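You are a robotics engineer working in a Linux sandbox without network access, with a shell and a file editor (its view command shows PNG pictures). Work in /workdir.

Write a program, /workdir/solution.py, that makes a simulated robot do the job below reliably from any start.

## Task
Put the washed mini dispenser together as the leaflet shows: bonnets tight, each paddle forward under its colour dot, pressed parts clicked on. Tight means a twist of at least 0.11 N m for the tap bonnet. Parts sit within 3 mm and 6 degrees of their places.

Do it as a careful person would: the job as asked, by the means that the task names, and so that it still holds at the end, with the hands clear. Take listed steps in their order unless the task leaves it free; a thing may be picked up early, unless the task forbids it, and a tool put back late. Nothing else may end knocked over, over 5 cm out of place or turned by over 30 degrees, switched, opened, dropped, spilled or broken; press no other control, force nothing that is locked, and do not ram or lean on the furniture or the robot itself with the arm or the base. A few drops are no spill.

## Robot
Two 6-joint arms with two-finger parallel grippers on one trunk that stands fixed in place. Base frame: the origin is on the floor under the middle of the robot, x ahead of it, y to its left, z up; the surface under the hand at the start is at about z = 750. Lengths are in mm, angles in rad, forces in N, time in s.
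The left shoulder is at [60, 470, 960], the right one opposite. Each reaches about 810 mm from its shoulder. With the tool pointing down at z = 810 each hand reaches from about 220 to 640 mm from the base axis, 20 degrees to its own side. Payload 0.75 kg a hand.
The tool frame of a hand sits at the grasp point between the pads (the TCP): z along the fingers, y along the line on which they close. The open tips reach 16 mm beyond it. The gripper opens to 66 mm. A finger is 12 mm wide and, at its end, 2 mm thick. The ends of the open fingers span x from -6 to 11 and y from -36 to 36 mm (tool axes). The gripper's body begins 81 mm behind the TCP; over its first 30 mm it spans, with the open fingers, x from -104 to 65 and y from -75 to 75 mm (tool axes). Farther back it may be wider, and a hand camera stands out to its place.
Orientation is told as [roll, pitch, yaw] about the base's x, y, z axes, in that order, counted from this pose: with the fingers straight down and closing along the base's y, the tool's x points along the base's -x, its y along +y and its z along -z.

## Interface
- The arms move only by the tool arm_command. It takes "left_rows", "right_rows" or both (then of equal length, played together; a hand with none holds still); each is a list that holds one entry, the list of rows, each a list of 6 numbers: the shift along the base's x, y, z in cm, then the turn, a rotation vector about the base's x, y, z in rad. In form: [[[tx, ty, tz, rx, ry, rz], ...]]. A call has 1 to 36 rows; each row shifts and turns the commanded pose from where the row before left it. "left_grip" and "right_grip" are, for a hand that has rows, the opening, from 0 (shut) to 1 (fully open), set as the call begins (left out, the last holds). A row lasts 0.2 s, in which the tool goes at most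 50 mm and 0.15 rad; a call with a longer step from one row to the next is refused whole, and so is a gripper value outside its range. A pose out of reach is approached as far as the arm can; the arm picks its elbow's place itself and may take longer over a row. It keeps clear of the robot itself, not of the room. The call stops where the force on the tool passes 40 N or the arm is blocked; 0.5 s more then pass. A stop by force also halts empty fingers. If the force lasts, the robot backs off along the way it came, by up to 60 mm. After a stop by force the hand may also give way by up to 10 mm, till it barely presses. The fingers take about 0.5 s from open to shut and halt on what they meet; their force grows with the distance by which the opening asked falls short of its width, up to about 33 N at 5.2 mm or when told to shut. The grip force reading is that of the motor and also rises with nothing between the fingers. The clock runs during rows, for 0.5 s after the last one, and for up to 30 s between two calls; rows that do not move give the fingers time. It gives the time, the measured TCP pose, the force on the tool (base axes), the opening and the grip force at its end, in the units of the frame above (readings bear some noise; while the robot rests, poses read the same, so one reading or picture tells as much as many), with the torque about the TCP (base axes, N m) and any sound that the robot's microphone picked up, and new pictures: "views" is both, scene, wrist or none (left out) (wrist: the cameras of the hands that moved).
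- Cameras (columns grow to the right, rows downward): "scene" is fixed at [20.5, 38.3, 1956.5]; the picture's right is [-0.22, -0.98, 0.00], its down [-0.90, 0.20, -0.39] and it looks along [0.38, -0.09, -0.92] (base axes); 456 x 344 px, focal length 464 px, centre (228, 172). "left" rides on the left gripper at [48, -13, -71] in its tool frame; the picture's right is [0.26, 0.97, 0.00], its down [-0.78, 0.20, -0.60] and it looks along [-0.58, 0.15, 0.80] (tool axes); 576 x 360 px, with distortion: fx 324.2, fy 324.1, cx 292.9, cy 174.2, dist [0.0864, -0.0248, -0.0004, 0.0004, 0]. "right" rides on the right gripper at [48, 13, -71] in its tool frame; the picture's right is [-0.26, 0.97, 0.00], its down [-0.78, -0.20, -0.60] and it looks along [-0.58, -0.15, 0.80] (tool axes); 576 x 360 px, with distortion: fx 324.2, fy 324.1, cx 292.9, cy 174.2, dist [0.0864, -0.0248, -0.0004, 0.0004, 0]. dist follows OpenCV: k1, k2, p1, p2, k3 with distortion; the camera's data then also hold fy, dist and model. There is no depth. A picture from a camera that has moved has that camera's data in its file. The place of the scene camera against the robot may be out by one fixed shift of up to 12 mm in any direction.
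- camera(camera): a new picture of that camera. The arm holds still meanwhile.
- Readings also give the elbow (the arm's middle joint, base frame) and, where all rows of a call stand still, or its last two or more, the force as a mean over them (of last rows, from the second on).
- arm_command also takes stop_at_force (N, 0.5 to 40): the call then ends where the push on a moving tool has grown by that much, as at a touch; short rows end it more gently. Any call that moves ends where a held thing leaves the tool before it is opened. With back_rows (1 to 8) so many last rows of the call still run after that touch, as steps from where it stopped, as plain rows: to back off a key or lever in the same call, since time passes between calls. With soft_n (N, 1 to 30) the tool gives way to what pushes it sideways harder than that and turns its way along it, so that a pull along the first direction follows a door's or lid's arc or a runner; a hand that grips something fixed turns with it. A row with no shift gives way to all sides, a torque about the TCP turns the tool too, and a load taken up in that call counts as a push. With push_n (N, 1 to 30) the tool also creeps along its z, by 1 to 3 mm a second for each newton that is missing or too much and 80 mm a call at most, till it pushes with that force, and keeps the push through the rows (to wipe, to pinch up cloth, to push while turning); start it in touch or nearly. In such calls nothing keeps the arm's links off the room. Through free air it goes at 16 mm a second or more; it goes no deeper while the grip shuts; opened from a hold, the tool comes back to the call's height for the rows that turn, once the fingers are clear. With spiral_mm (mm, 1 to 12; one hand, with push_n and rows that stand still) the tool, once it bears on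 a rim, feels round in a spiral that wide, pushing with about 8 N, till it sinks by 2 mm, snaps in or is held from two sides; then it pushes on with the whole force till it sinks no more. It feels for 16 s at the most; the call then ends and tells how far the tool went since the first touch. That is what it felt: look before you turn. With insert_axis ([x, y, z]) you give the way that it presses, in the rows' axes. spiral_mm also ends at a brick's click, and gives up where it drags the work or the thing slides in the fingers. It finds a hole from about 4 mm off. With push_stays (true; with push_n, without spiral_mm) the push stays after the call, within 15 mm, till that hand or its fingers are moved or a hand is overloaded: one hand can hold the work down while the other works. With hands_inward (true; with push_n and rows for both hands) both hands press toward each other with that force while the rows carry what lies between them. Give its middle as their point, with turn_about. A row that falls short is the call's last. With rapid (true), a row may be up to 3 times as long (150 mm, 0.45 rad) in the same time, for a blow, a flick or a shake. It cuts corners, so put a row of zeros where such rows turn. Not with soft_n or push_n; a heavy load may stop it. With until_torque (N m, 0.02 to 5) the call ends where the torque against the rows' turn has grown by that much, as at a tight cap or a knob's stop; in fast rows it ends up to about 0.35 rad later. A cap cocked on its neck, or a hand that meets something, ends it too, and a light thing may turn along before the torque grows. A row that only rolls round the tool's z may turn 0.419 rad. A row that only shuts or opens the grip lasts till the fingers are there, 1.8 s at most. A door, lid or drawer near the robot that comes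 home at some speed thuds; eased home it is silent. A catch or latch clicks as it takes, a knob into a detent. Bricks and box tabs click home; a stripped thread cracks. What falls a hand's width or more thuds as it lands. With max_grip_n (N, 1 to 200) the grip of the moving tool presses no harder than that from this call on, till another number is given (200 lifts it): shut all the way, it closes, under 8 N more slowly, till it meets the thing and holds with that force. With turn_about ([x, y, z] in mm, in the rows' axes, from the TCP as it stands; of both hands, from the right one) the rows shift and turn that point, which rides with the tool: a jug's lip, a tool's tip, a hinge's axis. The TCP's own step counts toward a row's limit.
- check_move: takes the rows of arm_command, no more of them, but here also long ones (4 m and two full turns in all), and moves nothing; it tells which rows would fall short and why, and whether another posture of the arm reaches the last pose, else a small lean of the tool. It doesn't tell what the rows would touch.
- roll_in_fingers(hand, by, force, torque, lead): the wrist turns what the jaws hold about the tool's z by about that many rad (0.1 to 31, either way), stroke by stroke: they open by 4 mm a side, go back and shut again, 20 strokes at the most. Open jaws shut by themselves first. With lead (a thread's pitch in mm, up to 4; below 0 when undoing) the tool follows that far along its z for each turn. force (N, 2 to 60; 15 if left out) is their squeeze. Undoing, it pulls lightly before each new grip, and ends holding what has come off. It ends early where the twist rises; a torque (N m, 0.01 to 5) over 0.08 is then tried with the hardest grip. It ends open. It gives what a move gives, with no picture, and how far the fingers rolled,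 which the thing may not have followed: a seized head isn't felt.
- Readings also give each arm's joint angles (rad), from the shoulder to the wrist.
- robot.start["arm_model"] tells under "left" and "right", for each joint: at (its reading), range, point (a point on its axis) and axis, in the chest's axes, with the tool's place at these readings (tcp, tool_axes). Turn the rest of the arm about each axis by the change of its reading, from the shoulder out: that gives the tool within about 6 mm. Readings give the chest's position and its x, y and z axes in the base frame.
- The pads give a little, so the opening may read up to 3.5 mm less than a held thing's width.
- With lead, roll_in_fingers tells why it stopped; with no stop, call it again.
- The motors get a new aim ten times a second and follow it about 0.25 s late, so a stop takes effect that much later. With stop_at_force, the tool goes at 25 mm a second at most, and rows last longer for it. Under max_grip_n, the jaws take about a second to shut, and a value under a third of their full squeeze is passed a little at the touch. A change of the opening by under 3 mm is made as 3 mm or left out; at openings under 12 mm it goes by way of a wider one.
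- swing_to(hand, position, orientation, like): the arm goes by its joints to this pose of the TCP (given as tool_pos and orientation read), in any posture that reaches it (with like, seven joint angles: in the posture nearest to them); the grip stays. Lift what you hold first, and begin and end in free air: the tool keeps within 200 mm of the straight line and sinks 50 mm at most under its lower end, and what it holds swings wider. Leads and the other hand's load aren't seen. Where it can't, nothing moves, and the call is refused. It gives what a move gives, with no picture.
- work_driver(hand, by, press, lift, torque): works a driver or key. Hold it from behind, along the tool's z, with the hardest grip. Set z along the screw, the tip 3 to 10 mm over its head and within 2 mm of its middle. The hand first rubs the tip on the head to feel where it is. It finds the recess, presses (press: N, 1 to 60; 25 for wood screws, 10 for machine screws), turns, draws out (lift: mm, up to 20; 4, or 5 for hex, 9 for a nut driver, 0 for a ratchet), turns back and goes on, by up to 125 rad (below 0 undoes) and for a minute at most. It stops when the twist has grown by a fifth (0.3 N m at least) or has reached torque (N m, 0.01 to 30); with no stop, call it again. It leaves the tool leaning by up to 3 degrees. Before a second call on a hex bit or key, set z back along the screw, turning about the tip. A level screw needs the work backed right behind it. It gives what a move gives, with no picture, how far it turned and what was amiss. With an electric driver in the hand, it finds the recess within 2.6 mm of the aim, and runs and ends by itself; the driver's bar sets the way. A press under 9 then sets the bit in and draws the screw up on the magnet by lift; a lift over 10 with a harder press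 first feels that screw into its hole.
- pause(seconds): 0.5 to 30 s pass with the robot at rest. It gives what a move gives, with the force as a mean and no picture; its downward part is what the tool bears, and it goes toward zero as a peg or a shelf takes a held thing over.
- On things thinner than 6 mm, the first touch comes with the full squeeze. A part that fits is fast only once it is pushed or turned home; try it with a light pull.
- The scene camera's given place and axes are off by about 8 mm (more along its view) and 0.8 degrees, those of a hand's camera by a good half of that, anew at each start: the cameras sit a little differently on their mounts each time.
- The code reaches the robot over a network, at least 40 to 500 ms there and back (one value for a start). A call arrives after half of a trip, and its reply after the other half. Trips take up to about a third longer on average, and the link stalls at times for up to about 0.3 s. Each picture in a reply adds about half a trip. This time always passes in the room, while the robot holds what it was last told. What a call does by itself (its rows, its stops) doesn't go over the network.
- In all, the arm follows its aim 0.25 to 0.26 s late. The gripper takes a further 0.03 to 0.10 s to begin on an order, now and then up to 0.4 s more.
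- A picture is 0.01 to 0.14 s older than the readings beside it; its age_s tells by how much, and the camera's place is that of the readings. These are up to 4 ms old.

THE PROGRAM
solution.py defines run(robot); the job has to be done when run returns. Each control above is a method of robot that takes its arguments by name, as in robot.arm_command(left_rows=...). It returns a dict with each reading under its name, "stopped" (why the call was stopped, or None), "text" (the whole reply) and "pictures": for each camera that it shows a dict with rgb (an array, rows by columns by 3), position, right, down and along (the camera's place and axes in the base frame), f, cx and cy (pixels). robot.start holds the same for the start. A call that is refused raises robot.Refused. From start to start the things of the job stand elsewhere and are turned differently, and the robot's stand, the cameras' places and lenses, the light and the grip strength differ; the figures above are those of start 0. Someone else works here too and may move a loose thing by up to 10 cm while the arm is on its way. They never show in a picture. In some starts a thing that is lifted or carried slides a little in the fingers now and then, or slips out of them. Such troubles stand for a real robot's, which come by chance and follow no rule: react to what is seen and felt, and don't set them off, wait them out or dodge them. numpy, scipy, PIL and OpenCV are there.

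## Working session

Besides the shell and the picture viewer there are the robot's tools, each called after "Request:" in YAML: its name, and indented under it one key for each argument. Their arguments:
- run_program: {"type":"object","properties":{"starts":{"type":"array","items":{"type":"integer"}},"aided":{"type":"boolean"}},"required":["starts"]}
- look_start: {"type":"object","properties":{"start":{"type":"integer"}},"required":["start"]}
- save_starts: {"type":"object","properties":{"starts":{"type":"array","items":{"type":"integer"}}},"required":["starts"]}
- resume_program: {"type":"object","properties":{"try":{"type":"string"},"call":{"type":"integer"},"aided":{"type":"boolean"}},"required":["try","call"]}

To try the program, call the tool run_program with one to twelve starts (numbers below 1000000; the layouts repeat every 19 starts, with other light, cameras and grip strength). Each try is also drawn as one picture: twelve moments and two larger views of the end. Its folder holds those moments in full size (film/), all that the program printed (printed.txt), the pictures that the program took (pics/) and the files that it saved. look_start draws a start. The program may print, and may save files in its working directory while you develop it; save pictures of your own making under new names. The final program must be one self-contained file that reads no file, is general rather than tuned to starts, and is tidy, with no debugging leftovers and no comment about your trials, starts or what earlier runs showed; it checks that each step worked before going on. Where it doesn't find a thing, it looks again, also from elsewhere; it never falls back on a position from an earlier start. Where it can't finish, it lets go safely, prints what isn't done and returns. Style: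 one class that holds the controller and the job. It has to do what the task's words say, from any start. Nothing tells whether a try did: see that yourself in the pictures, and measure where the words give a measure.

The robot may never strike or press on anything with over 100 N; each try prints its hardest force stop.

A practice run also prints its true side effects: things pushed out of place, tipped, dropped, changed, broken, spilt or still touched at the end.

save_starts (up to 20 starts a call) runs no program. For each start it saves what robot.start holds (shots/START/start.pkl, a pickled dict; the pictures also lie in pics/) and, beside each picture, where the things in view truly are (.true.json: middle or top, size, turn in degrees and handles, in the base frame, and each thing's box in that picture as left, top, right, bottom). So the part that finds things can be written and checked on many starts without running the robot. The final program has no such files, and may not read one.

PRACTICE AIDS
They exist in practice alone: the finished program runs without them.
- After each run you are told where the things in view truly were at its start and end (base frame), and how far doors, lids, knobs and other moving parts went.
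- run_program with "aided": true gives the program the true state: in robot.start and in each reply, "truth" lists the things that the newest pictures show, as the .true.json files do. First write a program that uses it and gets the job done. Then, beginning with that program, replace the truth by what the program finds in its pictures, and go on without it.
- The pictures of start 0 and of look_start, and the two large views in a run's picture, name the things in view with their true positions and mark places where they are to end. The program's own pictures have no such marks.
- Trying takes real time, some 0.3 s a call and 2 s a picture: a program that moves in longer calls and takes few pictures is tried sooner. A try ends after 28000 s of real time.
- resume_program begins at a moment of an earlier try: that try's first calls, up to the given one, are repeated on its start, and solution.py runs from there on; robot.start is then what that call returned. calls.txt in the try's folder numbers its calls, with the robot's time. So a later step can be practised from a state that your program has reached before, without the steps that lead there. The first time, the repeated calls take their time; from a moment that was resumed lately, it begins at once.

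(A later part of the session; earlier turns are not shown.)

```bash
cd /workdir; ls; wc -l src/*.py; cat src/h_job.py
```

```text
dev
final_r038.py
pics
runs
shots
solution.py
src
src_ctx10
src_ctx11_before
src_ctx3
src_ctx4
src_ctx6
src_ctx7
src_ctx8
src_ctx9
src_r033
src_r036
src_r037
src_r038
start0
tmp
  175 src/a_geo.py
  184 src/b_mod.py
  169 src/c_vis.py
  191 src/d_est.py
  261 src/e_mov.py
  208 src/f_fnd.py
  257 src/g_hnd.py
  335 src/h_job.py
 1780 total

    # ------------------------------------------------------------ fitting parts

    def place(self, seat, offset=(0, 0, 0)):
        """The pose of a part in its seat, or that far off it."""
        return self.where(seat.base) @ seat.pose @ frame(offset)

    def misfit(self, part, seat):
        """The step from a seat to the part, in the seat's frame; turns in which the part looks the same don't count."""
        pose = inv(self.place(seat)) @ self.where(part)
        period = 2 * np.pi / (part.kind.turns or 1000)
        return np.r_[pose[:3, 3], pose[:2, 2], (heading(pose[:2, 0]) + period / 2) % period - period / 2]

    def check_held(self, arm, part, seat):
        """Looks at the seat and at the part in the fingers. False if the part isn't there any more."""
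        view = self.snap(arm)
        self.check_dispenser(view, seat.base)
        return self.inspect(view, part)

    def bring(self, arm, part, seat):
        """Holds the part just over where it enters its seat. If it has shifted in the fingers, the way is planned anew."""
        def joints(height):
            tool = self.tool_for(arm, part, self.place(seat, seat.entry - 3 * UP) @ spin)
            return self.above(arm, tool, self.foot(arm, part), height)

        clear = 44 if seat.way == "screw" else 28  # a bonnet comes in well over the plunger's stem
        for _ in range(4):
            spin = self.best_spin(arm, part, self.place(seat, seat.stop))
            if spin is None or not (self.travel(arm, joints(clear)) and self.check_held(arm, part, seat)):
                return False
            self.state_of('seen', arm, part, seat)
            if np.abs(joints(clear) - arm.joints).max() > 0.15:
                continue
            self.follow(arm, [joints(14)], pace=5.0)
            self.steer(arm, self.foot(arm, part), self.place(seat, seat.entry + 5 * UP)[:3, 3])
            if not self.check_held(arm, part, seat):
                return False
            self.state_of('seen', arm, part, seat)
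            if norm(self.misfit(part, seat)[3:5]) < 3.5 * DEG:
                break
        if norm(self.misfit(part, seat)[3:5]) > 7 * DEG:
            return False
        twist = self.misfit(part, seat)[5] / self.where(arm)[2, 2]
        if abs(twist) > 0.5 * DEG:
            self.follow(arm, [arm.joints - twist * np.eye(6)[5]], pace=3.0)
        off = self.settle(arm, self.foot(arm, part), self.place(seat, seat.entry + 3 * UP)[:3, 3])
        self.state_of('settled', arm, part, seat)
        return off < 2

    def lower(self, arm, part, seat, drop, force, aside=0):
        """Takes the held part that much farther down, pushing with that force if it meets something. Gives its height."""
        offset = np.r_[seat.stop[:2], max(self.misfit(part, seat)[2] - drop, seat.stop[2])]
        self.steer(arm, self.foot(arm, part), self.place(seat, offset + aside)[:3, 3], -force * UP)
        self.state_of(f'lower {drop} {force} {aside}', arm, part, seat)
        return self.misfit(part, seat)[2] - seat.stop[2]

    def ease_over(self, arm, part, seat, rim):
        """Takes the held bonnet past a rim at that height. If it catches, it lifts and aims anew: a push would cock it."""
        for aside in (0, 0, *ring(2, 0, sides=6)):
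            self.settle(arm, self.foot(arm, part), self.place(seat, (rim + 3) * UP + aside)[:3, 3])
            self.state_of(f'over rim {rim} {aside}', arm, part, seat)
            for force in (0, 1.2, 2.4):
                if self.lower(arm, part, seat, self.misfit(part, seat)[2] - rim + 4, force, aside) + THREAD < rim - 1.9:
                    return self.holds(arm, part)
            self.follow(arm, [self.lifted(arm, arm.joints, self.foot(arm, part), 8)], pace=3.0)
            if not self.check_held(arm, part, seat) or norm(self.misfit(part, seat)[3:5]) > 6 * DEG:
                break
        return False

    def insert(self, arm, part, seat):
        """Takes the held part from its seat's entry to where the hand lets go. On the rim it feels round for the way in."""
        if seat.way == "screw":
            return all(self.ease_over(arm, part, seat, rim) for rim in (seat.entry[2], THREAD + 4))
        rim = 2.2 if part.name == "grille" else max(3.5, 0.5 * (seat.entry - seat.stop)[2])
        force, height, asides = 0, self.misfit(part, seat)[2] - seat.stop[2], list(ring(3, 0, sides=6))
        while height > 2 and force < 8 and self.holds(arm, part):
            before, height = height, self.lower(arm, part, seat, 8, force)
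            while force and asides and height > max(before - 1, rim):
                height = self.lower(arm, part, seat, 8, 2, asides.pop())
            force += 2.5 * (before - height < 2)
        return height < rim and self.holds(arm, part)

    def press(self, part, seat):
        """Presses a part down with the shut fingertips till it clicks, or is down and doesn't yield to the full force."""
        arm = self.right
        top, height = carried(self.place(seat), part.shape.high * UP), max(self.misfit(part, seat)[2], 0)
        tool = self.best_tool(arm, top, HEEL, 0, part)
        if tool is None or not self.travel(arm, self.above(arm, tool, HEEL, height + 14), grip=0):
            return
        self.settle(arm, HEEL, top + (height + 4) * UP, within=1.5, tries=2)
        for force in PUSHES:
            if not self.fast:
                self.steer(arm, HEEL, top, -force * UP)
                self.state_of(f'press {force} {carried(self.where(arm), HEEL) - top}', arm)
        self.relax(arm)
        self.loosen(part, doubts(0.5, 5, 1, 0))
        self.follow(arm, [self.lifted(arm, arm.joints, HEEL, 30)], pace=10.0)
        if self.confirm(arm, part) and self.misfit(part, seat)[2] < 0.8:
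            self.fast = True

    def push_in(self, part, seat):
        """Pushes the pan home with the shut fingertips."""
        arm, ahead, way = self.right, self.place(seat)[:3, 0], -self.misfit(part, seat)[0]
        tool = self.best_tool(arm, self.place(seat, (part.shape.low[0], 0, 13))[:3, 3], TOE, 0, part, -(way + 12) * ahead)
        if tool is None or not self.travel(arm, self.joints_for(arm, frame(-(way + 12) * ahead) @ tool), grip=0):
            return
        for force in (2, 6):
            self.glide(arm, tool, force=force * ahead, pace=4.0)
            self.state_of(f'push in {force} {step_to(tool, self.where(arm)) * DG} {self.true("pan")} {self.true("mini disp")}', arm)
        short = -step_to(tool, self.where(arm))[:3] @ ahead
        self.fast = short < 5.5
        self.put(part, seat.pose @ frame((0 if self.fast else -short, 0, 0)), doubts(1, 0.5, 0.5, 1), seat.base)
        self.glide(arm, frame(-25 * ahead + 20 * UP) @ self.where(arm), pace=10.0)
        self.confirm(arm, part)

    def best_stroke(self, part, seat):
        """The arm, and the tool's poses in a bonnet's frame, for a long stroke with a well bent elbow and little lean."""
        choices, angles = [], np.arange(8, -9, -1) * STROKE_STEP
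        for arm in (self.right, self.left):
            tree = self.obstacles(arm, but=part)
            for lean in LEANS:
                tools = np.array([frame(part.kind.hold) @ tool_axes(angle, lean) @ frame(-HUB) for angle in angles])
                able = self.merits(arm, self.place(seat) @ tools, part.kind.width + 10, tree) > -np.inf
                elbow = self.joints_for(arm, self.place(seat, seat.stop) @ tools)[:, 2]
                able &= elbow > BENT + 0.4 * lean
                runs = np.cumsum(~able)
                able &= runs == np.bincount(runs, able).argmax()
                strain = 5 * lean + 10 * (1 - elbow[able].min(initial=1)) + (arm is self.left)
                choices.append(Record(merit=min(able.sum(), 10) + able.sum() / 10 - strain, arm=arm, tools=tools[able]))
        self.log('strokes', [(c.arm.name[0], len(c.tools), round(float(c.merit), 1)) for c in choices])
        best = best_of(choices)
        return best.arm, best.tools

    def screw(self, part, seat):
        """Turns a bonnet down stroke by stroke, till it has gone its whole thread and has twice resisted the twist.

        The free strokes tell the wrist's own friction. The last strokes are short, as fingers that slip drag the dispenser.
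        """
        def seen_height():
            height = self.misfit(part, seat)[2]
            return THREAD if height > THREAD - 0.5 else height - 1

        def tools():
            steps = 3 if twist > TIGHT else np.clip((2 * np.pi * height / PITCH - 0.1) // STROKE_STEP, 3, len(stroke))
            return self.place(seat, max(height, 0) * UP) @ stroke[:int(steps) + 1]

        arm, stroke = self.best_stroke(part, seat)
        width, height, twist, resisted, free = part.kind.width + 10, max(seat.thread, seen_height()), 0.0, 0, [0.03]
        self.fast = False
        if len(stroke) < 4 or not self.travel(arm, self.above(arm, tools()[0], HUB, 25), grip=width):
            return
        for count in range(50):
            if count % 4 == 0 or resisted or height < -1.4:
                view = self.snap(arm)
                self.check_dispenser(view, but=part)
                if not self.track(view, part, doubts(1, 4, 1, 0)):
                    break
                self.log('bonnet', self.misfit(part, seat) * DG)
                if seen_height() > max(height, 0) + 1:
                    height, resisted = seen_height(), 0
                self.fast = height < (-0.4 if resisted > 1 else -1.4)
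                if self.fast:
                    break
                self.settle(arm, HUB, carried(tools()[0], HUB), within=1.5 if count else 1.0, tries=2)
            path = self.joints_for(arm, tools())
            turned = self.follow(arm, path, force=-3 * UP, grip=0, wait=4, rest=1, max_grip_n=SQUEEZE["bonnet"])
            twist = -self.where(arm)[:3, 2] @ self.reply[arm.name + "_torque"] - np.median(free)
            self.state_of(f'stroke {count} {height:.1f} twist {twist + np.median(free):.2f} off {carried(inv(self.place(seat)) @ self.where(arm), HUB)} {self.true("bonnet", self.place(seat)[:3, 3])} {self.true("mini disp")}', arm)
            if not (turned and self.holds(arm, part)):
                break
            cocked = twist > 2 * TIGHT and height > THREAD / 2
            if twist > 2 * TIGHT and not cocked:
                height = min(height, 0.4)
            resisted += twist > TIGHT and height < 0.5
            if twist <= TIGHT and not resisted:
                free.append(twist + np.median(free))
            height -= (not cocked) * PITCH * (len(path) - 1) * STROKE_STEP / (2 * np.pi)
            self.loosen(self.dispenser, doubts(0.5, 0, 0, 0.2))
            self.put(part, seat.pose @ frame(max(height, 0) * UP), doubts(0.2, 1, 0.5, 0.1), seat.base)
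            self.follow(arm, path[-2::-1], grip=0 if cocked else width, wait=2, rest=1)
        seat.thread = height
        self.withdraw(arm, width)
        if not self.fast:
            self.look_over()
            self.confirm(self.right, part)

    def fetch(self, part, seat):
        """Gets a part into a hand. False if that failed, or if the part first had to be set down in better reach."""
        goal = self.place(seat, seat.stop)
        plan = self.best_plan(part, self.resting(part), goal)
        if part.parent is None and plan.merit < 0.5 and self.relay(part, goal, plan.merit):
            return False
        if plan.merit > -np.inf and self.take(part, plan):
            return True
        self.free_hand(plan.arm)
        return False

    def set_in(self, part, seat):
        """Takes the held part into its seat, presses it if the fingers can follow it home, and lets go."""
        arm = part.parent
        for _ in range(2):
            if not self.bring(arm, part, seat):
                break
            if self.insert(arm, part, seat) or not self.holds(arm, part):
                self.fast, seat.thread = False, THREAD
                for force in PUSHES if seat.way == "press" and not seat.stop[2] else ():
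                    if self.holds(arm, part) and not self.fast:
                        self.lower(arm, part, seat, 3, force)
                self.release(arm, part, self.place(seat, seat.stop * (seat.way != "lay"))[2, 3], seat.base)
                return
            self.relax(arm)
        self.relax(arm)
        self.free_hand(arm)
        self.look_over()

    def entered(self, part, seat):
        """Whether a part stands in its seat's mouth, and only has to be made fast."""
        if part.parent is not seat.base or seat.way == "lay":
            return False
        misfit = self.misfit(part, seat)
        engaged = self.fast or (seat.way == "screw" and misfit[2] < THREAD / 2)
        near = (np.abs(misfit[:5]) < [40 if seat.way == "slide" else 5, 5, 12, 0.15, 0.15]).all()
        return (engaged or near) and abs(misfit[5]) < ASKEW

    def seated(self, part, seat):
        """Whether a part shows in its seat. A click, a rising twist or a stop vouches for the last millimetres."""
        if part.parent is not seat.base:
            return False
        misfit, due = self.misfit(part, seat), seat.way in ("press", "screw")
        self.log('misfit', part.name, misfit * DG, self.fast, self.true(part.name, self.where(part)[:3, 3]), self.true('mini disp'))
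        slack = 2 if self.fast or part.name == "spring" else 1
        return ((self.fast or not due) and norm(misfit[:3]) < 2.8 * slack
                and norm(misfit[3:5]) < 5 * slack * DEG and abs(misfit[5]) < ASKEW)

    def fit(self, seat):
        """Fits a part in its seat, trying anew after what goes wrong. False if that didn't work."""
        spares = [part for part in self.parts if part.name == seat.name and part not in self.fitted()]
        spares = [seat.part] if seat.part else spares
        self.fast = seat.part is not None and seat.way == "press"
        self.grasps, self.setbacks = [], np.zeros((0, 2))
        for _ in range(16):
            part = min(spares, key=lambda part: (part.anchor is None, part.parent is None))
            if self.seated(part, seat):
                seat.part = part
                return True
            if part.anchor is None and not self.locate(part):
                break
            if self.entered(part, seat):
                {"press": self.press, "slide": self.push_in, "screw": self.screw}[seat.way](part, seat)
            elif part.parent in (self.left, self.right) or self.fetch(part, seat):
                self.set_in(part, seat)
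            if part.anchor is not None and part.parent is None:
                self.setbacks = np.vstack([self.setbacks, self.where(part)[:2, 3]])
                if self.hopeless(self.where(part)[None, :3, 3])[0]:
                    self.forget(part)
        seat.part = None
        return False

    # ------------------------------------------------------------ the job

    def seats(self):
        """The leaflet's steps. entry is where a part first meets its seat, and stop where the hand lets go of it.

        thread is how far a bonnet has yet to be screwed down.
        """
        def seat(name, place, way, entry, stop=(0, 0, 0), base=self.dispenser):
            return Record(name=name, base=base, pose=frame(place), way=way, entry=np.array(entry), stop=np.array(stop),
                          part=None, thread=THREAD)

        def at_taps(name, height, way, entry, stop=0):
            return [seat(name.format(colour), (*tap[:2], height), way, entry * UP, stop * UP)
                    for colour, tap in TAPS.items()]

        collar, pan = self.parts[1], self.parts[4]
        return [seat("baffle", PEG - 14.5 * UP, "press", 15 * UP, 8 * UP),
                seat("collar", TANK - 39 * UP, "lay", 14 * UP),
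                seat("spike", 8 * UP, "press", 14 * UP, base=collar),
                seat("filter", BOSS - 8.8 * UP, "press", 10 * UP),
                seat("pan", (-89.2, 0, 8), "slide", (-26, 0, 10), (-26, 0, 0)),
                seat("grille", 18 * UP, "lay", 6 * UP, base=pan),
                *at_taps("plunger", 150, "lay", 17),
                *at_taps("spring", 164.3, "lay", 38, 8),
                *at_taps("bonnet", 158.8, "screw", 21, THREAD),
                *at_taps("{} paddle", 186.2, "press", 16)]

    def get_bearings(self):
        """Finds the dispenser and its parts, and learns the errors of arms and cameras on the way."""
        for arm in (self.left, self.right):
            self.calibrate_camera(arm)
        if not self.find_dispenser(self.right):
            return False
        for arm, parts in ((self.right, self.parts[4:]), (self.left, self.parts[:4])):
            self.calibrate(arm, VIEWS[arm.name])
            if arm is self.right:
                self.put(self.surroundings, frame(self.where(self.dispenser)[:3, 3]), doubts(0.1, 0.1, 0.01, 0.01))
            self.survey(arm, carried(self.where(self.surroundings), SPOTS[arm.name][:9]), parts)
        return True

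    def draw_near(self):
        """Slides the dispenser toward the right arm where its tank is too far off."""
        pose = self.where(self.dispenser)
        beyond = norm((carried(pose, TANK) - SHOULDER["right"] - self.state[self.right.index[6:9]])[:2]) - TANK_REACH
        self.log('beyond', beyond)
        if beyond > 15:
            self.shift(self.right, pose[:3, :3] @ [-0.96, -0.4, 0] * beyond)

    def slide_back(self):
        """Slides the dispenser back to near where it stood."""
        for _ in range(2):
            way = step_to(self.where(self.dispenser), self.where(self.surroundings))[:3] * [1, 1, 0]
            self.log('displaced', way)
            if norm(way) > 32:
                self.shift(self.right, way - 22 * unit(way))

    def recheck(self):
        """Looks whether the parts that a later touch can shift are still in their places, and puts them right."""
        self.look_over()
        return all(self.fit(seat) for seat in self.steps if seat.part and seat.name in PLAY)

    def do_step(self, seat):
        """One step of the leaflet. The dispenser goes back before the pan goes in."""
        if seat.name == "pan":
            self.slide_back()
        return self.fit(seat) and (seat.name not in ("grille", "blue paddle") or self.recheck())

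    def work(self):
        """Does the job, takes the hands away, and gives the steps that aren't done."""
        if self.get_bearings():
            self.checkpoint('surveyed')
            self.draw_near()
            all(self.do_step(seat) for seat in self.steps)
        for arm in (self.right, self.left):
            self.free_hand(arm)
            self.park(arm)
        return [seat for seat in self.steps if not seat.part]
```

```bash
cd /workdir; cat src/e_mov.py | sed -n 1,261p
```

```text
    # ------------------------------------------------------------ moving

    def joints_for(self, arm, poses):
        """The joint readings at which the tool truly has this pose, or these."""
        own = self.state[arm.index]
        return inverse(frame(-SHOULDER[arm.name] - own[6:9] - own[9:12]) @ poses) - own[:6]

    def send(self, arm, steps, grip=None, **options):
        """One call of the arm, with its readings taken in."""
        options[arm.name + "_rows"] = [(np.array(steps) * [0.1, 0.1, 0.1, 1, 1, 1]).tolist()]
        if grip is not None:
            options[arm.name + "_grip"] = grip / 66
        try:
            self.reply = self.robot.arm_command(**options)
        except self.robot.Refused:
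            self.reply = {**self.reply, "stopped": "refused"}
        self.note_joints(arm, self.read_joints(arm.name))
        arm.width = self.reply[arm.name + "_gripper_width"]
        self.fast = self.fast or any(sound in self.reply.get("heard", "") for sound in ("snap", "click"))
        if self.reply["stopped"]:
            self.restart(arm, 2.5)
        return not self.reply["stopped"]

    @staticmethod
    def restart(arm, doubt):
        """The command is now about where the arm is."""
        arm.aim, arm.trend, arm.aim_cover = command(arm.joints), np.zeros(6), np.diag((doubt * AIM_DOUBT) ** 2)

    @staticmethod
    def adapt(arm, trend):
        """Joints that have just slid freely, each its way, tell where the commanded pose truly is."""
        def aim(change):
            return inverse(frame(change[:3]) @ forward(arm.aim)[0] @ frame(turn=change[3:]))

        rows, slid = slopes(aim, np.zeros(6)), (trend != 0) & (arm.joints[2] > JOINT_LOW[2])
        cover = arm.aim_cover + np.diag((0.06 * AIM_DOUBT) ** 2)
        gain = cover @ rows[slid].T @ inv(rows[slid] @ cover @ rows[slid].T + np.diag(SLIP[slid] ** 2))
        arm.aim = aim(gain @ np.clip(command(arm.joints, trend) - arm.aim, -0.06, 0.06)[slid])
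        arm.aim_cover = cover - gain @ rows[slid] @ cover

    def drive(self, arm, aims, pace=32.0, rest=2, wait=0, **options):
        """Commands the joints through these rows of angles, easing into the last. False if it was stopped."""
        steps = [np.zeros(6)] * wait
        for first, last in zip([arm.aim, *aims], aims):
            poses = forward(np.linspace(first, last, 9))[0]
            shift, turn = 8 * np.max([norm(step_to(a, b).reshape(2, 3), axis=1) for a, b in zip(poses, poses[1:])], axis=0)
            span = shift + 60 * turn
            count = int(max(span / pace, max(turn, norm(last - first)) / 0.135)) + 1
            shares = np.linspace(0, 1, count + 1)
            if last is aims[-1] and span > 6:
                shares = np.r_[shares[:-1], 1 - np.array([0.4, 0.12, 0]) / count]
            poses = forward(first + shares[:, None] * (last - first))[0]
            steps += [step_to(a, b) for a, b in zip(poses, poses[1:])]
        steps, arm.aim = steps + [np.zeros(6)] * rest, aims[-1]
        return all(self.send(arm, steps[at:at + 36], **options) for at in range(0, len(steps), 36))

    def follow(self, arm, path, force=None, **options):
        """Goes through rows of joint angles, each joint commanded ahead by its friction. False if it was stopped.

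        A force tells that the fingertips are in touch, and how they are to push on the way.
        """
        aims, before, went = [], arm.joints, np.zeros(6)
        for joints in path:
            trend = np.where(np.abs(joints - before) > 0.4 * SLIP, np.sign(joints - before), 0)
            push = 0 if force is None else self.leverage(arm, joints, PINCH).T @ force / STIFFNESS
            if (trend != arm.trend)[1:3].any():
                aims.append(command(before, 0.7 * trend) + push)
            aims.append(command(joints, trend) + push)
            went = np.where(trend == arm.trend, went, 0) + np.abs(joints - before)
            before, arm.trend = joints, trend
        arrived = self.drive(arm, aims, **options)
        if arrived and force is None:
            self.adapt(arm, arm.trend * (went > 3 * SLIP))
        return arrived

    def relax(self, arm):
        """Takes the push off the tool, and leaves it where it is."""
        arm.trend = np.zeros(6)
        return self.drive(arm, [command(arm.joints)], pace=8.0, rest=1)

    def leverage(self, arm, joints, point):
        """How a point of the tool shifts with each joint."""
        return slopes(lambda q: carried(forward(q)[0], point), joints + self.state[arm.index[:6]])

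    def above(self, arm, tool, point, height):
        """The joint angles from which steering a point of the tool down that far gives this pose."""
        return self.lifted(arm, self.joints_for(arm, tool), point, height)

    def lifted(self, arm, joints, point, height):
        """These joint angles, with a point of the tool taken straight up by the shoulder and the wrist."""
        joints, count = joints.copy(), int(height / 12) + 1
        for _ in range(count):
            joints[FINE] += np.linalg.solve(self.leverage(arm, joints, point)[:, FINE], height / count * UP)
        return joints

    def steer(self, arm, point, place, force=None, **options):
        """Aims a point of the tool at a place near by and no higher; in touch, to push with that force there.

        It turns few joints, as each of them sticks and slips by about a millimetre.
        """
        lever, error = self.leverage(arm, arm.joints, point), place - carried(self.where(arm), point)
        for used in ([1, 3, 4], FINE):
            change = np.zeros(6)
            change[used] = np.linalg.solve(lever[:, used], error)
            if change[1] < 1e-3:
                change[1], change[used[1:]] = 0, np.linalg.solve(lever[:2, used[1:]], error[:2])
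            if abs(change[3]) < 0.009:
                break
        change = np.clip(change, -0.12, 0.12) * (np.abs(change) > [1e-3, 0, 0, 2.6e-3, 2.6e-3, 0])
        before, trend = arm.joints, np.sign(change)
        trend[1] = 1 if change[1] or force is not None else 0.4
        change[3:5] = trend[3:5] * np.maximum(np.abs(change[3:5]) - 1.7e-3, 2.6e-3)
        aim = command(before + change, trend) + (0 if force is None else lever.T @ force / STIFFNESS)
        ready = arm.aim.copy()
        ready[1] = min(aim[1], command(before, 0.6)[1])
        aims, arm.trend = [ready, aim] if ready[1] > arm.aim[1] + 0.004 else [aim], trend
        arrived = self.drive(arm, aims, **{"pace": 3.0, **options})
        if arrived and force is None:
            self.adapt(arm, np.sign(arm.joints - before) * (np.abs(arm.joints - before) > 2.5e-3))
        return arrived

    def settle(self, arm, point, place, within=0.65, tries=5):
        """Steers through free air till the point is over the place; gives how far to the side it still is."""
        for attempt in range(tries + 1):
            error = place - carried(self.where(arm), point)
            if (norm(error[:2]) < within and error[2] > -1.5) or attempt == tries or norm(error) > 50:
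                return norm(error[:2])
            self.steer(arm, point, place)

    def grip(self, arm, width, **options):
        return self.send(arm, np.zeros((1, 6)), grip=width, **options)

    # ------------------------------------------------------------ planning

    def obstacles(self, arm, but=None, more=np.zeros((0, 3))):
        """All that the arm has to keep off, as a tree of points."""
        points = [carried(self.where(thing), thing.shape.points) for thing in self.things
                  if thing.anchor is not None and thing.parent is not arm and thing is not but]
        return cKDTree(np.vstack([*points, more]), balanced_tree=False)

    def clearances(self, arm, joints, tree, width, load=None, rise=0.0):
        """For each row of joint angles, the room to spare round the arm and its load; negative where out of reach.

        The robot keeps the hand's camera off its own body by where it reads it to be.
        """
        own = self.state[arm.index]
        base = SHOULDER[arm.name] + own[6:9] + rise * UP
        tools, elbows = forward(joints + own[:6])
        body = hand_points(width)
        points = np.vstack([body, carried(arm.camera.anchor, CAMERA_POINTS)])
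        gaps = np.interp(points[:, 2], [-80, -10], [4.0, 1.5])
        if load is not None:
            points, gaps = np.vstack([points, load]), np.r_[gaps, np.zeros(len(load))]
        points = carried(tools, points) + base
        wrists = tools[:, :3, 3] - HAND * tools[:, :3, 2]
        forearms = np.linspace(elbows, wrists, 8).swapaxes(0, 1) + base
        x, z = points[..., 0], points[..., 2]
        trunk = x + np.maximum(z - 800, 0) - np.where(np.arange(len(gaps)) < len(body), 218, 170)
        plinth = np.maximum(x - 167, z - 836)
        room = np.min([tree.query(points, distance_upper_bound=25)[0], z - TABLE, trunk, plinth], axis=0) - gaps
        read = carried(forward(joints)[0] @ arm.camera.anchor, CAMERA_POINTS) + SHOULDER[arm.name] + rise * UP
        room = np.c_[room, np.maximum(read[..., 0] - 180, read[..., 2] - 840)]
        room = np.minimum(room.min(1), tree.query(forearms, distance_upper_bound=70)[0].min(1) - 50)
        return np.where(((joints > JOINT_LOW) & (joints < JOINT_HIGH)).all(1), np.minimum(room, 20), -99)

    def load_of(self, arm):
        held = [thing for thing in self.things if thing.parent is arm]
        if held:
            points = held[0].shape.points
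            return carried(inv(self.where(arm)) @ self.where(held[0]), points[::len(points) // 500 + 1])

    def route(self, arm, goal):
        """A short and clear way by the joints to these joint angles, and the least room at its corners; or None."""
        tree = self.obstacles(arm, more=carried(self.where(self.other(arm)), PALM_POINTS))
        load, ends = self.load_of(arm), np.array([arm.joints, goal])

        def lengths(a, b):
            return norm((a[:, None] - b) * [550, 550, 350, 120, 200, 60], axis=2)

        def room(joints):
            return self.clearances(arm, np.clip(joints, JOINT_LOW + 1e-3, JOINT_HIGH - 1e-3), tree, arm.width, load)

        def lack(joints):
            """By how much the room falls short of a margin, which is less near the ends; infinite where it won't do."""
            there, need = room(joints), np.minimum((spare - 1 + 0.1 * lengths(joints, ends)).min(1), 15)
            return np.where(there >= np.minimum(need - 3, 0.3 * need), np.maximum(need - there, 0), np.inf)

        spare, corners = room(ends), []
        for joints in ends:
            tool = forward(joints)[0]
            radial = spun(heading(tool[:3, 3]))[:3, :3]
            shifts = product((30, -15, -55, -130), (0, 90, -90), (15, 50, 115, 210, 320))
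            corners += [np.maximum(inverse(frame(radial @ shift) @ tool), [-9, -9, BENT, -9, -9, -9]) for shift in shifts]
            corners += [self.lifted(arm, joints, PINCH, height) for height in (20, 45, 90, 140)]
        corners = np.clip(corners, JOINT_LOW + 0.03, JOINT_HIGH - 0.03)
        nodes = np.vstack([ends, corners[(lack(corners) < 7) & (np.abs(corners[:, 3]) < 1.3)]])
        length = lengths(nodes, nodes)
        cost, tested = 1.15 * length + 60, np.zeros(length.shape, bool)
        for _ in range(500):
            way, toward = [0], dijkstra(cost, indices=1, return_predecessors=True)[1]
            if toward[0] < 0:
                break
            while way[-1] != 1:
                way.append(toward[way[-1]])
            legs = [leg for leg in zip(way, way[1:]) if not tested[leg]]
            if not legs:
                self.log('route', _, len(way), round(sum(cost[leg] - length[leg] for leg in zip(way, way[1:]))), spare)
                return list(nodes[way[1:]]), min([20, *room(nodes[way])[1:-1]])
            a, b = min(legs, key=lambda leg: length[leg])
            steps = np.linspace(nodes[a], nodes[b], int(length[a, b] / 18) + 3)
            short = lack(steps)
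            cost[a, b] = cost[b, a] = length[a, b] + 30 + 25 * short.max()
            tested[a, b] = tested[b, a] = True
            if short.max() > 5:  # other legs that pass near the same place are likely no better
                apart = lengths(nodes, steps[short == short.max()])
                detour = (apart[:, None] + apart).min(2) - length
                cost += ~tested * (detour * (detour + 2 * length) < 70 ** 2) * 60
        self.log('route NONE', _, spare)
        return None

    def go(self, arm, goal, **options):
        way = self.route(arm, goal)
        return way is not None and self.follow(arm, way[0], pace=np.clip(2.2 * way[1], 12, 32), **options)

    def park(self, arm):
        joints = self.joints_for(arm, frame((300, 450 * np.sign(SHOULDER[arm.name][1]), 1080)) @ tool_axes(0, 0.2))
        return norm(joints - arm.joints) < 0.2 or self.go(arm, joints)

    def travel(self, arm, goal, **options):
        """Takes an arm to these joint angles, with the other one out of its way."""
        return self.park(self.other(arm)) and self.go(arm, goal, **options)

    def glide(self, arm, goal, **options):
        """Takes the tool to a pose along a straight line."""
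        here = self.where(arm)
        step = step_to(here, goal)
        shares = np.linspace(0, 1, int(max(norm(step[:3]) / 20, norm(step[3:]) / 0.1)) + 2)
        path = self.joints_for(arm, np.array([nudged(here, share * step) for share in shares]))
        return self.follow(arm, np.clip(path[1:] - path[0] + arm.joints, JOINT_LOW, JOINT_HIGH + 0.03), **options)

    def viewpoint(self, arm, target, distance, slope, azimuth, low=0.15):
        """The tool pose from which the camera sees the target between the open fingers, low by that share."""
        mount = inv(self.where(arm)) @ self.where(arm.camera)
        ray = mount[:3, :3] @ unit(np.array([0.05 if arm is self.left else -0.05, -low, 1.0]))
        tool = tool_axes(azimuth, 0) @ spun(np.arctan2(ray[1], -ray[0]))
        tool = frame(turn=np.cross(UP, spun(azimuth)[:3, 0]) * (slope - np.arcsin(ray[2]))) @ tool
        tool[:3, 3] = target - tool[:3, :3] @ (mount[:3, 3] + distance * ray)
        return tool

    def look(self, arm, target, distance, slope, swing=0.0, low=0.15):
        """A picture of a place from about that far, that steep, and swung that far from the shoulder's side; or None."""
        azimuth, tree, load = heading(target - SHOULDER[arm.name]) + swing, self.obstacles(arm), self.load_of(arm)
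        changes = sorted(product((0, 25, 50, 90, 140), (0, -8, 8, -16, -26), (0, 15, -15, 35, -35)),
                         key=lambda c: c[0] / 3 + abs(c[1]) + abs(c[2]) / 2)
        poses = [self.viewpoint(arm, target, distance + more, slope + steeper * DEG, azimuth + aside * DEG, low)
                 for more, steeper, aside in changes]
        for joints in self.joints_for(arm, np.array(poses)):
            if joints[2] > BENT and self.clearances(arm, joints[None], tree, 66, load)[0] > 12 and self.travel(arm, joints):
                return self.snap(arm, grip=66 if load is None else None)
        return None
```

```bash
cd /workdir; cat src/g_hnd.py; ls runs | tail -5; cat dev/st.sh
```

```text
    # ------------------------------------------------------------ handling parts

    def merits(self, arm, tools, width, tree):
        """How well the arm can take each of these tool poses, from above; minus infinity where it can't.

        The wrist may go a little farther once it holds a part, and after setbacks.
        """
        joints = self.joints_for(arm, tools)
        more = WORK_MORE * (any(part.parent is arm for part in self.parts) + 2 * (len(self.setbacks) > 1))
        merit = np.full(len(tools), -np.inf)
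        able = ((joints > WORK_LOW - more) & (joints < WORK_HIGH + more)).all(1)
        if able.any():
            q = joints[able]
            room = np.minimum(self.clearances(arm, q, tree, width), self.clearances(arm, q, tree, width, rise=28) + 1)
            strain = np.maximum([1.1, 0.8, 0.75] - q[:, [2, 2, 4]], 0) @ [8, 20, 12] + np.abs(q[:, [3, 5]]) @ [1, 0.7]
            merit[able] = np.where(room > -1, np.minimum(room, 4) - strain, -np.inf)
        return merit

    def resting(self, part):
        """A loose part's pose, set level."""
        pose = self.where(part)
        return frame(carried(pose, part.kind.hold)) @ spun(heading(pose[:2, 0])) @ frame(-part.kind.hold)

    def plan(self, arm, part, start, goal):
        """The best way to take a part from one pose to another: the tool's pose at the start, and its merit.

        A grasp counts for less when ones like it have been tried in vain more than once.
        """
        def tries(tools):
            weights = [30, 30, 30, 1]
            return sum(norm((tools - tool) * weights, axis=(1, 2)) < 15 for hand, tool in self.grasps if hand is arm)

        kind, tree = part.kind, self.obstacles(arm, but=part)
        azimuths = [-90 * DEG, 90 * DEG] if part.name == "pan" else [-15 * DEG, 0, 15 * DEG] if kind.turns == 1 else [0]
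        spins = np.array([spun(angle) for angle in np.linspace(0, 2 * np.pi, kind.turns or 24, endpoint=False)])
        starts, ends = start @ spins, goal @ spins
        own = part.shape.points
        own = own[(norm(own - kind.hold, axis=1) > 17) & (own[:, 2] > kind.hold[2] - 3)]
        around = cKDTree(np.vstack([tree.data, carried(start, own)]), balanced_tree=False)
        best = Record(merit=-np.inf, arm=arm)
        for azimuth, lean in product(azimuths, LEANS):
            grasp = frame(kind.hold) @ tool_axes(azimuth, lean) @ frame(-PINCH)
            there = self.merits(arm, ends @ grasp, kind.width + 7, tree)
            if there.max() > -np.inf:
                here = self.merits(arm, starts @ grasp, opening(part), around)
                here -= 3 * np.maximum(tries(starts @ grasp) - 1, 0)
                merit = here.max() + there.max() - lean * (3 + 20 * lean * (kind.turns == 1)) - (arm is self.left)
                if merit > best.merit:
                    best = Record(merit=merit, arm=arm, tool=starts[here.argmax()] @ grasp, spin=spins[here.argmax()])
        self.log('plan', arm.name, part.name, round(best.merit, 1))
        return best

    def best_plan(self, part, start, goal):
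        return best_of(self.plan(arm, part, start, goal) for arm in (self.right, self.left))

    def holds(self, arm, part):
        return -4.5 < arm.width - part.kind.width < 2.5 and self.reply[arm.name + "_grip_force"] > 3

    def inspect(self, view, part):
        """Whether the held part shows in the fingers, where it may have slid down or swung about the pads."""
        lever = self.foot(view.arm, part) - PINCH
        slides = np.c_[np.vstack([5 * self.where(view.arm)[2, :3], np.diag([1.5, 0.3, 1.5])]), np.zeros((4, 3))]
        swings = [np.r_[np.cross(axis, lever), axis] for axis in np.diag([3, 10, 3]) * DEG]
        doubt = np.vstack([slides, swings]) * (LEEWAY["spring"] if part.name == "spring" else 1)
        return self.holds(view.arm, part) and self.track(view, part, doubt, 0.45 if part.name == "collar" else 0.55)

    def backed(self, arm, tool, ways):
        """Joint angles with the tool drawn back and up, in the first of these ways that leaves the open hand room."""
        joints = self.joints_for(arm, np.array([raised(tool @ frame(-back * UP), up) for back, up in ways]))
        joints = np.vstack([joints[joints[:, 2] > BENT], self.above(arm, tool, PINCH, 30)])
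        return joints[np.minimum(self.clearances(arm, joints, self.obstacles(arm), 66), 3).argmax()]

    def take(self, part, plan):
        """Picks a part up. False if it wasn't there, or doesn't show in the fingers."""
        arm, offset = plan.arm, inv(self.resting(part)) @ plan.tool
        self.grasps.append((arm, plan.tool))
        self.log('take', arm.name, part.name, round(plan.merit, 1), 'lean', round(np.arccos(-plan.tool[2, 2]) / DEG))
        if not self.travel(arm, self.backed(arm, plan.tool, ((32, 14), (10, 30), (0, 22))), grip=66):
            return False
        view = self.snap(arm)
        if not self.track(view, part, doubts(8, 0, 0, 8 * bool(part.kind.turns)), least=0.65):
            self.forget(part)
            return False
        self.review(view, [other for other in self.loose() if other is not part])
        tool = self.resting(part) @ offset
        self.follow(arm, [self.above(arm, tool, PINCH, 16)], grip=opening(part), pace=12.0)
        self.steer(arm, PINCH, carried(tool, PINCH) + 2 * UP)
        self.settle(arm, PINCH, carried(tool, PINCH), within=1.0, tries=2)
        self.log('at grasp', step_to(self.where(arm), tool) * DG)
        if norm(step_to(self.where(arm), tool)[:3]) < 3.8:
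            self.grip(arm, 0, max_grip_n=SQUEEZE.get(part.name, 200))
        self.log('width', arm.width, self.reply[arm.name + '_grip_force'])
        if not self.holds(arm, part):
            self.withdraw(arm, opening(part))
            self.confirm(arm, part)
            return False
        if part.parent is None:
            part.origin = self.resting(part)
        held = inv(self.where(arm)) @ self.where(part) @ plan.spin
        if not part.kind.turns:
            held = held @ spun(heading(held[1, :2]) - np.pi / 2)
        held[1, 3] -= carried(held, part.kind.hold)[1]
        part.shape, part.grasp = part.kind.pinched, held
        self.put(part, held, GRASP_DOUBT, arm)
        self.follow(arm, [self.lifted(arm, arm.joints, PINCH, 35)], pace=10.0)
        return self.inspect(self.snap(arm), part)

    def withdraw(self, arm, width):
        """Opens the fingers that far, and draws them up and back."""
        self.grip(arm, width)
        self.follow(arm, [self.backed(arm, self.where(arm), ((15, 22), (0, 32), (32, 6)))], pace=10.0)

    def release(self, arm, part, level, base=None):
        """Lets go of a part that is to rest at that level, on the table or on that thing, and has a look at it."""
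        self.relax(arm)
        pose = self.resting(part)
        pose[2, 3], part.shape = level, part.kind.shape
        doubt = doubts(1.2, 0.8, 1, 1.5 if part.kind.turns else 0.1)
        self.put(part, pose if base is None else inv(self.where(base)) @ pose, doubt, base)
        self.withdraw(arm, part.kind.width + 14)
        return self.confirm(arm, part)

    def confirm(self, arm, part):
        """Whether a part is about where it was left. Where it doesn't show well, more looks are taken from farther off."""
        for least, slope, turn in ((0.72, None, 4), (0.65, 55, 12), (0.55, 35, 25)):
            doubt = doubts(5, 5, 4, turn if part.kind.turns == 1 else 4 * bool(part.kind.turns)) * LEEWAY.get(part.name, 1)
            spot = carried(self.where(part), part.kind.hold)
            view = self.look(arm, spot, 200, slope * DEG) if slope else self.snap(arm, grip=66)
            if view is not None:
                if part.parent is not None:
                    self.check_dispenser(view, but=part)
                if self.track(view, part, doubt, max(least, LEAST.get(part.name, 0))):
                    return True
        self.forget(part)
        return False

    def foot(self, arm, part):
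        """The held part's origin, in the tool's frame."""
        return (inv(self.where(arm)) @ self.where(part))[:3, 3]

    def tool_for(self, arm, part, pose):
        """The tool's pose that gives the held part this pose."""
        return pose @ inv(self.where(part)) @ self.where(arm)

    def best_spin(self, arm, part, pose):
        """Of the turns in which the held part looks the same, the one in which the arm can best set it there; or None."""
        spins = np.array([spun(angle) for angle in np.linspace(0, 2 * np.pi, part.kind.turns or 36, endpoint=False)])
        merit = self.merits(arm, self.tool_for(arm, part, pose @ spins), part.kind.width + 4, self.obstacles(arm))
        self.log('spin merit', merit.max())
        return spins[merit.argmax()] if merit.max() > -np.inf else None

    def set_down(self, arm, part, pose):
        """Sets the held part on the table."""
        spin = self.best_spin(arm, part, pose)
        if spin is None:
            return False
        if not self.travel(arm, self.above(arm, self.tool_for(arm, part, pose @ spin), self.foot(arm, part), 20)):
            return False
        for height, force in ((4, 0), (-3, 2)):
            self.steer(arm, self.foot(arm, part), pose[:3, 3] + height * UP, -force * UP)
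            self.state_of('set', arm, part, pose @ spin)
        return self.release(arm, part, pose[2, 3])

    def best_tool(self, arm, spot, point, width, but=None, before=(0, 0, 0)):
        """The best tool pose that has this point of the tool at a spot, and just before that far from it; or None."""
        toward = heading(spot - SHOULDER[arm.name])
        tools = np.array([frame(spot) @ tool_axes(toward + swing, lean) @ frame(-point)
                          for lean, swing in product(LEANS, np.arange(-60, 61, 15) * DEG)])
        tree = self.obstacles(arm, but)
        merit = np.minimum(*(self.merits(arm, poses, width, tree) for poses in (tools, frame(before) @ tools)))
        merit += 2 * np.abs(tools[:, 2, 2])
        self.log('tool merit', merit.max(), self.joints_for(arm, tools[merit.argmax()]), np.arccos(-tools[merit.argmax()][2, 2]) / DEG)
        return tools[merit.argmax()] if merit.max() > -np.inf else None

    def spare_spot(self, part, yaw=0.0, across=(-60, 110)):
        """A free place on the table before the dispenser and between the trays, where both arms reach; or None."""
        table, points = self.where(self.surroundings), carried(spun(yaw), part.shape.points[::5])
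        taken = [carried(self.where(thing), thing.shape.points) for thing in self.things
                 if thing is not part and thing.anchor is not None]
        tree = cKDTree(np.vstack([*taken, carried(table, TRAYS)]), balanced_tree=False)

        def room(spot):
            return min(tree.query(carried(table, points + spot), distance_upper_bound=30)[0].min(), 30)

        def drawback(spot):
            place = carried(table, spot)
            left, right = (norm((place - shoulder)[:2]) for shoulder in SHOULDER.values())
            cramped = 3 * max(-195 - spot[0], 0) + 3 * max(300 - place[0], 0)
            return max(left - 30, right) + cramped - np.interp(room(spot), [0, 7, 30], [0, 714, 760])

        spot = min(product(range(-220, -149, 5), range(across[0], across[1] + 1, 10), [0]), key=drawback)
        self.log('spot', part.name, spot, round(room(spot)))
        return table @ frame(spot, yaw * UP) if room(spot) > (6 if part.kind.turns else 0) else None

    def relay_spots(self, part):
        """Places from which a hand may take a part anew: before the dispenser and, for a paddle, on the emptied tray."""
        if not part.kind.turns:
            return [self.spare_spot(part)]
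        spots = [self.spare_spot(part, yaw * DEG, (y, y + 40)) for yaw, y in product((-55, -25, -10, 15), (-30, 20, 70))]
        on_tray = self.where(self.surroundings) @ frame((-70, -205, TRAY_FLOOR - TABLE), -40 * DEG * UP)
        room = self.obstacles(self.right, but=part).query(carried(on_tray, part.shape.points))[0].min()
        return spots + [on_tray] * bool(part.kind.turns == 1 and room > 15)

    def free_hand(self, arm, spot=None):
        """Sets down what the hand still holds, at that spot or else where it came from; or notes that it is gone.

        A part that has swung too far in the fingers for that is set back as it was taken, and rights itself on the tray.
        """
        def loaded():
            return part.parent is arm and (self.holds(arm, part) or 2 < arm.width < part.kind.width)

        for part in (part for part in self.parts if part.parent is arm):
            for attempt, pose in enumerate((spot, part.origin, self.spare_spot(part), part.origin)):
                if pose is not None and loaded():
                    if attempt == 3:
                        self.put(part, part.grasp, GRASP_DOUBT, arm)
                    self.set_down(arm, part, pose)
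            if part.parent is arm and not loaded():
                self.forget(part)

    def relay(self, part, goal, direct):
        """Sets a part down where a hand can take it to its goal with clearly more than that merit. False if it can't."""
        onward = [(self.best_plan(part, spot, goal).merit, spot) for spot in self.relay_spots(part) if spot is not None]
        best = Record(merit=direct + 3, plan=None)
        for merit, spot in sorted(onward, key=lambda pair: -pair[0]):
            if merit > best.merit:
                plan = self.best_plan(part, self.resting(part), spot)
                if min(merit, plan.merit + 4) > best.merit:
                    best = Record(merit=min(merit, plan.merit + 4), plan=plan, spot=spot)
        if best.plan:
            self.log('relay', best.plan.arm.name, direct, best.merit, best.spot[:3, 3] - self.where(self.surroundings)[:3, 3], heading(best.spot[:2, 0]) / DEG)
            self.free_hand(best.plan.arm, best.spot if self.take(part, best.plan) else None)
        return bool(best.plan)

    def shift(self, arm, way):
        """Slides the dispenser that far over the table, by its blue tap."""
        def spot():
            return carried(self.where(self.dispenser), TAPS["blue"] - 11 * UP)

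        tool = self.best_tool(arm, spot(), PINCH, 42)
        if tool is None or not self.travel(arm, self.above(arm, tool, PINCH, 30), grip=42):
            return
        self.check_dispenser(self.snap(arm))
        self.settle(arm, PINCH, spot(), within=1.5, tries=3)
        self.grip(arm, 0, max_grip_n=200)
        start = self.where(arm)
        for _ in range(3):
            left = (start[:3, 3] + way - self.where(arm)[:3, 3]) @ unit(way)
            if left > 3:
                self.glide(arm, frame(way) @ start, force=10 * unit(way), pace=4.0)
                self.state_of(f'shift {step_to(start, self.where(arm)) * DG} {self.true("mini disp")}', arm)
        self.relax(arm)
        went = step_to(start, self.where(arm))[:3] * [1, 1, 0]
        self.put(self.dispenser, frame(went) @ self.where(self.dispenser), doubts(5, 0.01, 0.01, 3))
        self.withdraw(arm, 46)
        self.calibrate(arm, VIEWS["right"][:3])
044_start313
044_start315
044_start318
044_start320
044_start321
#!/bin/bash
# st.sh RUN step [exclude] : one step's log, compact
sed -n "/STEP $2 /,/STEP $(($2+1)) /p" /workdir/runs/$1/dev.txt | sed 's/  */ /g; s/\[ /[/g; s/ \]/]/g; s/ [0-9]*s\]/]/; s/\.0\b//g; s/ tilt 0 z \[[0-9, ]*\]//g; s/ surprise / s/' | grep -v "${3:-dispenser OK\|route\|NO None\|spot }" | cut -c1-${4:-210}
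```

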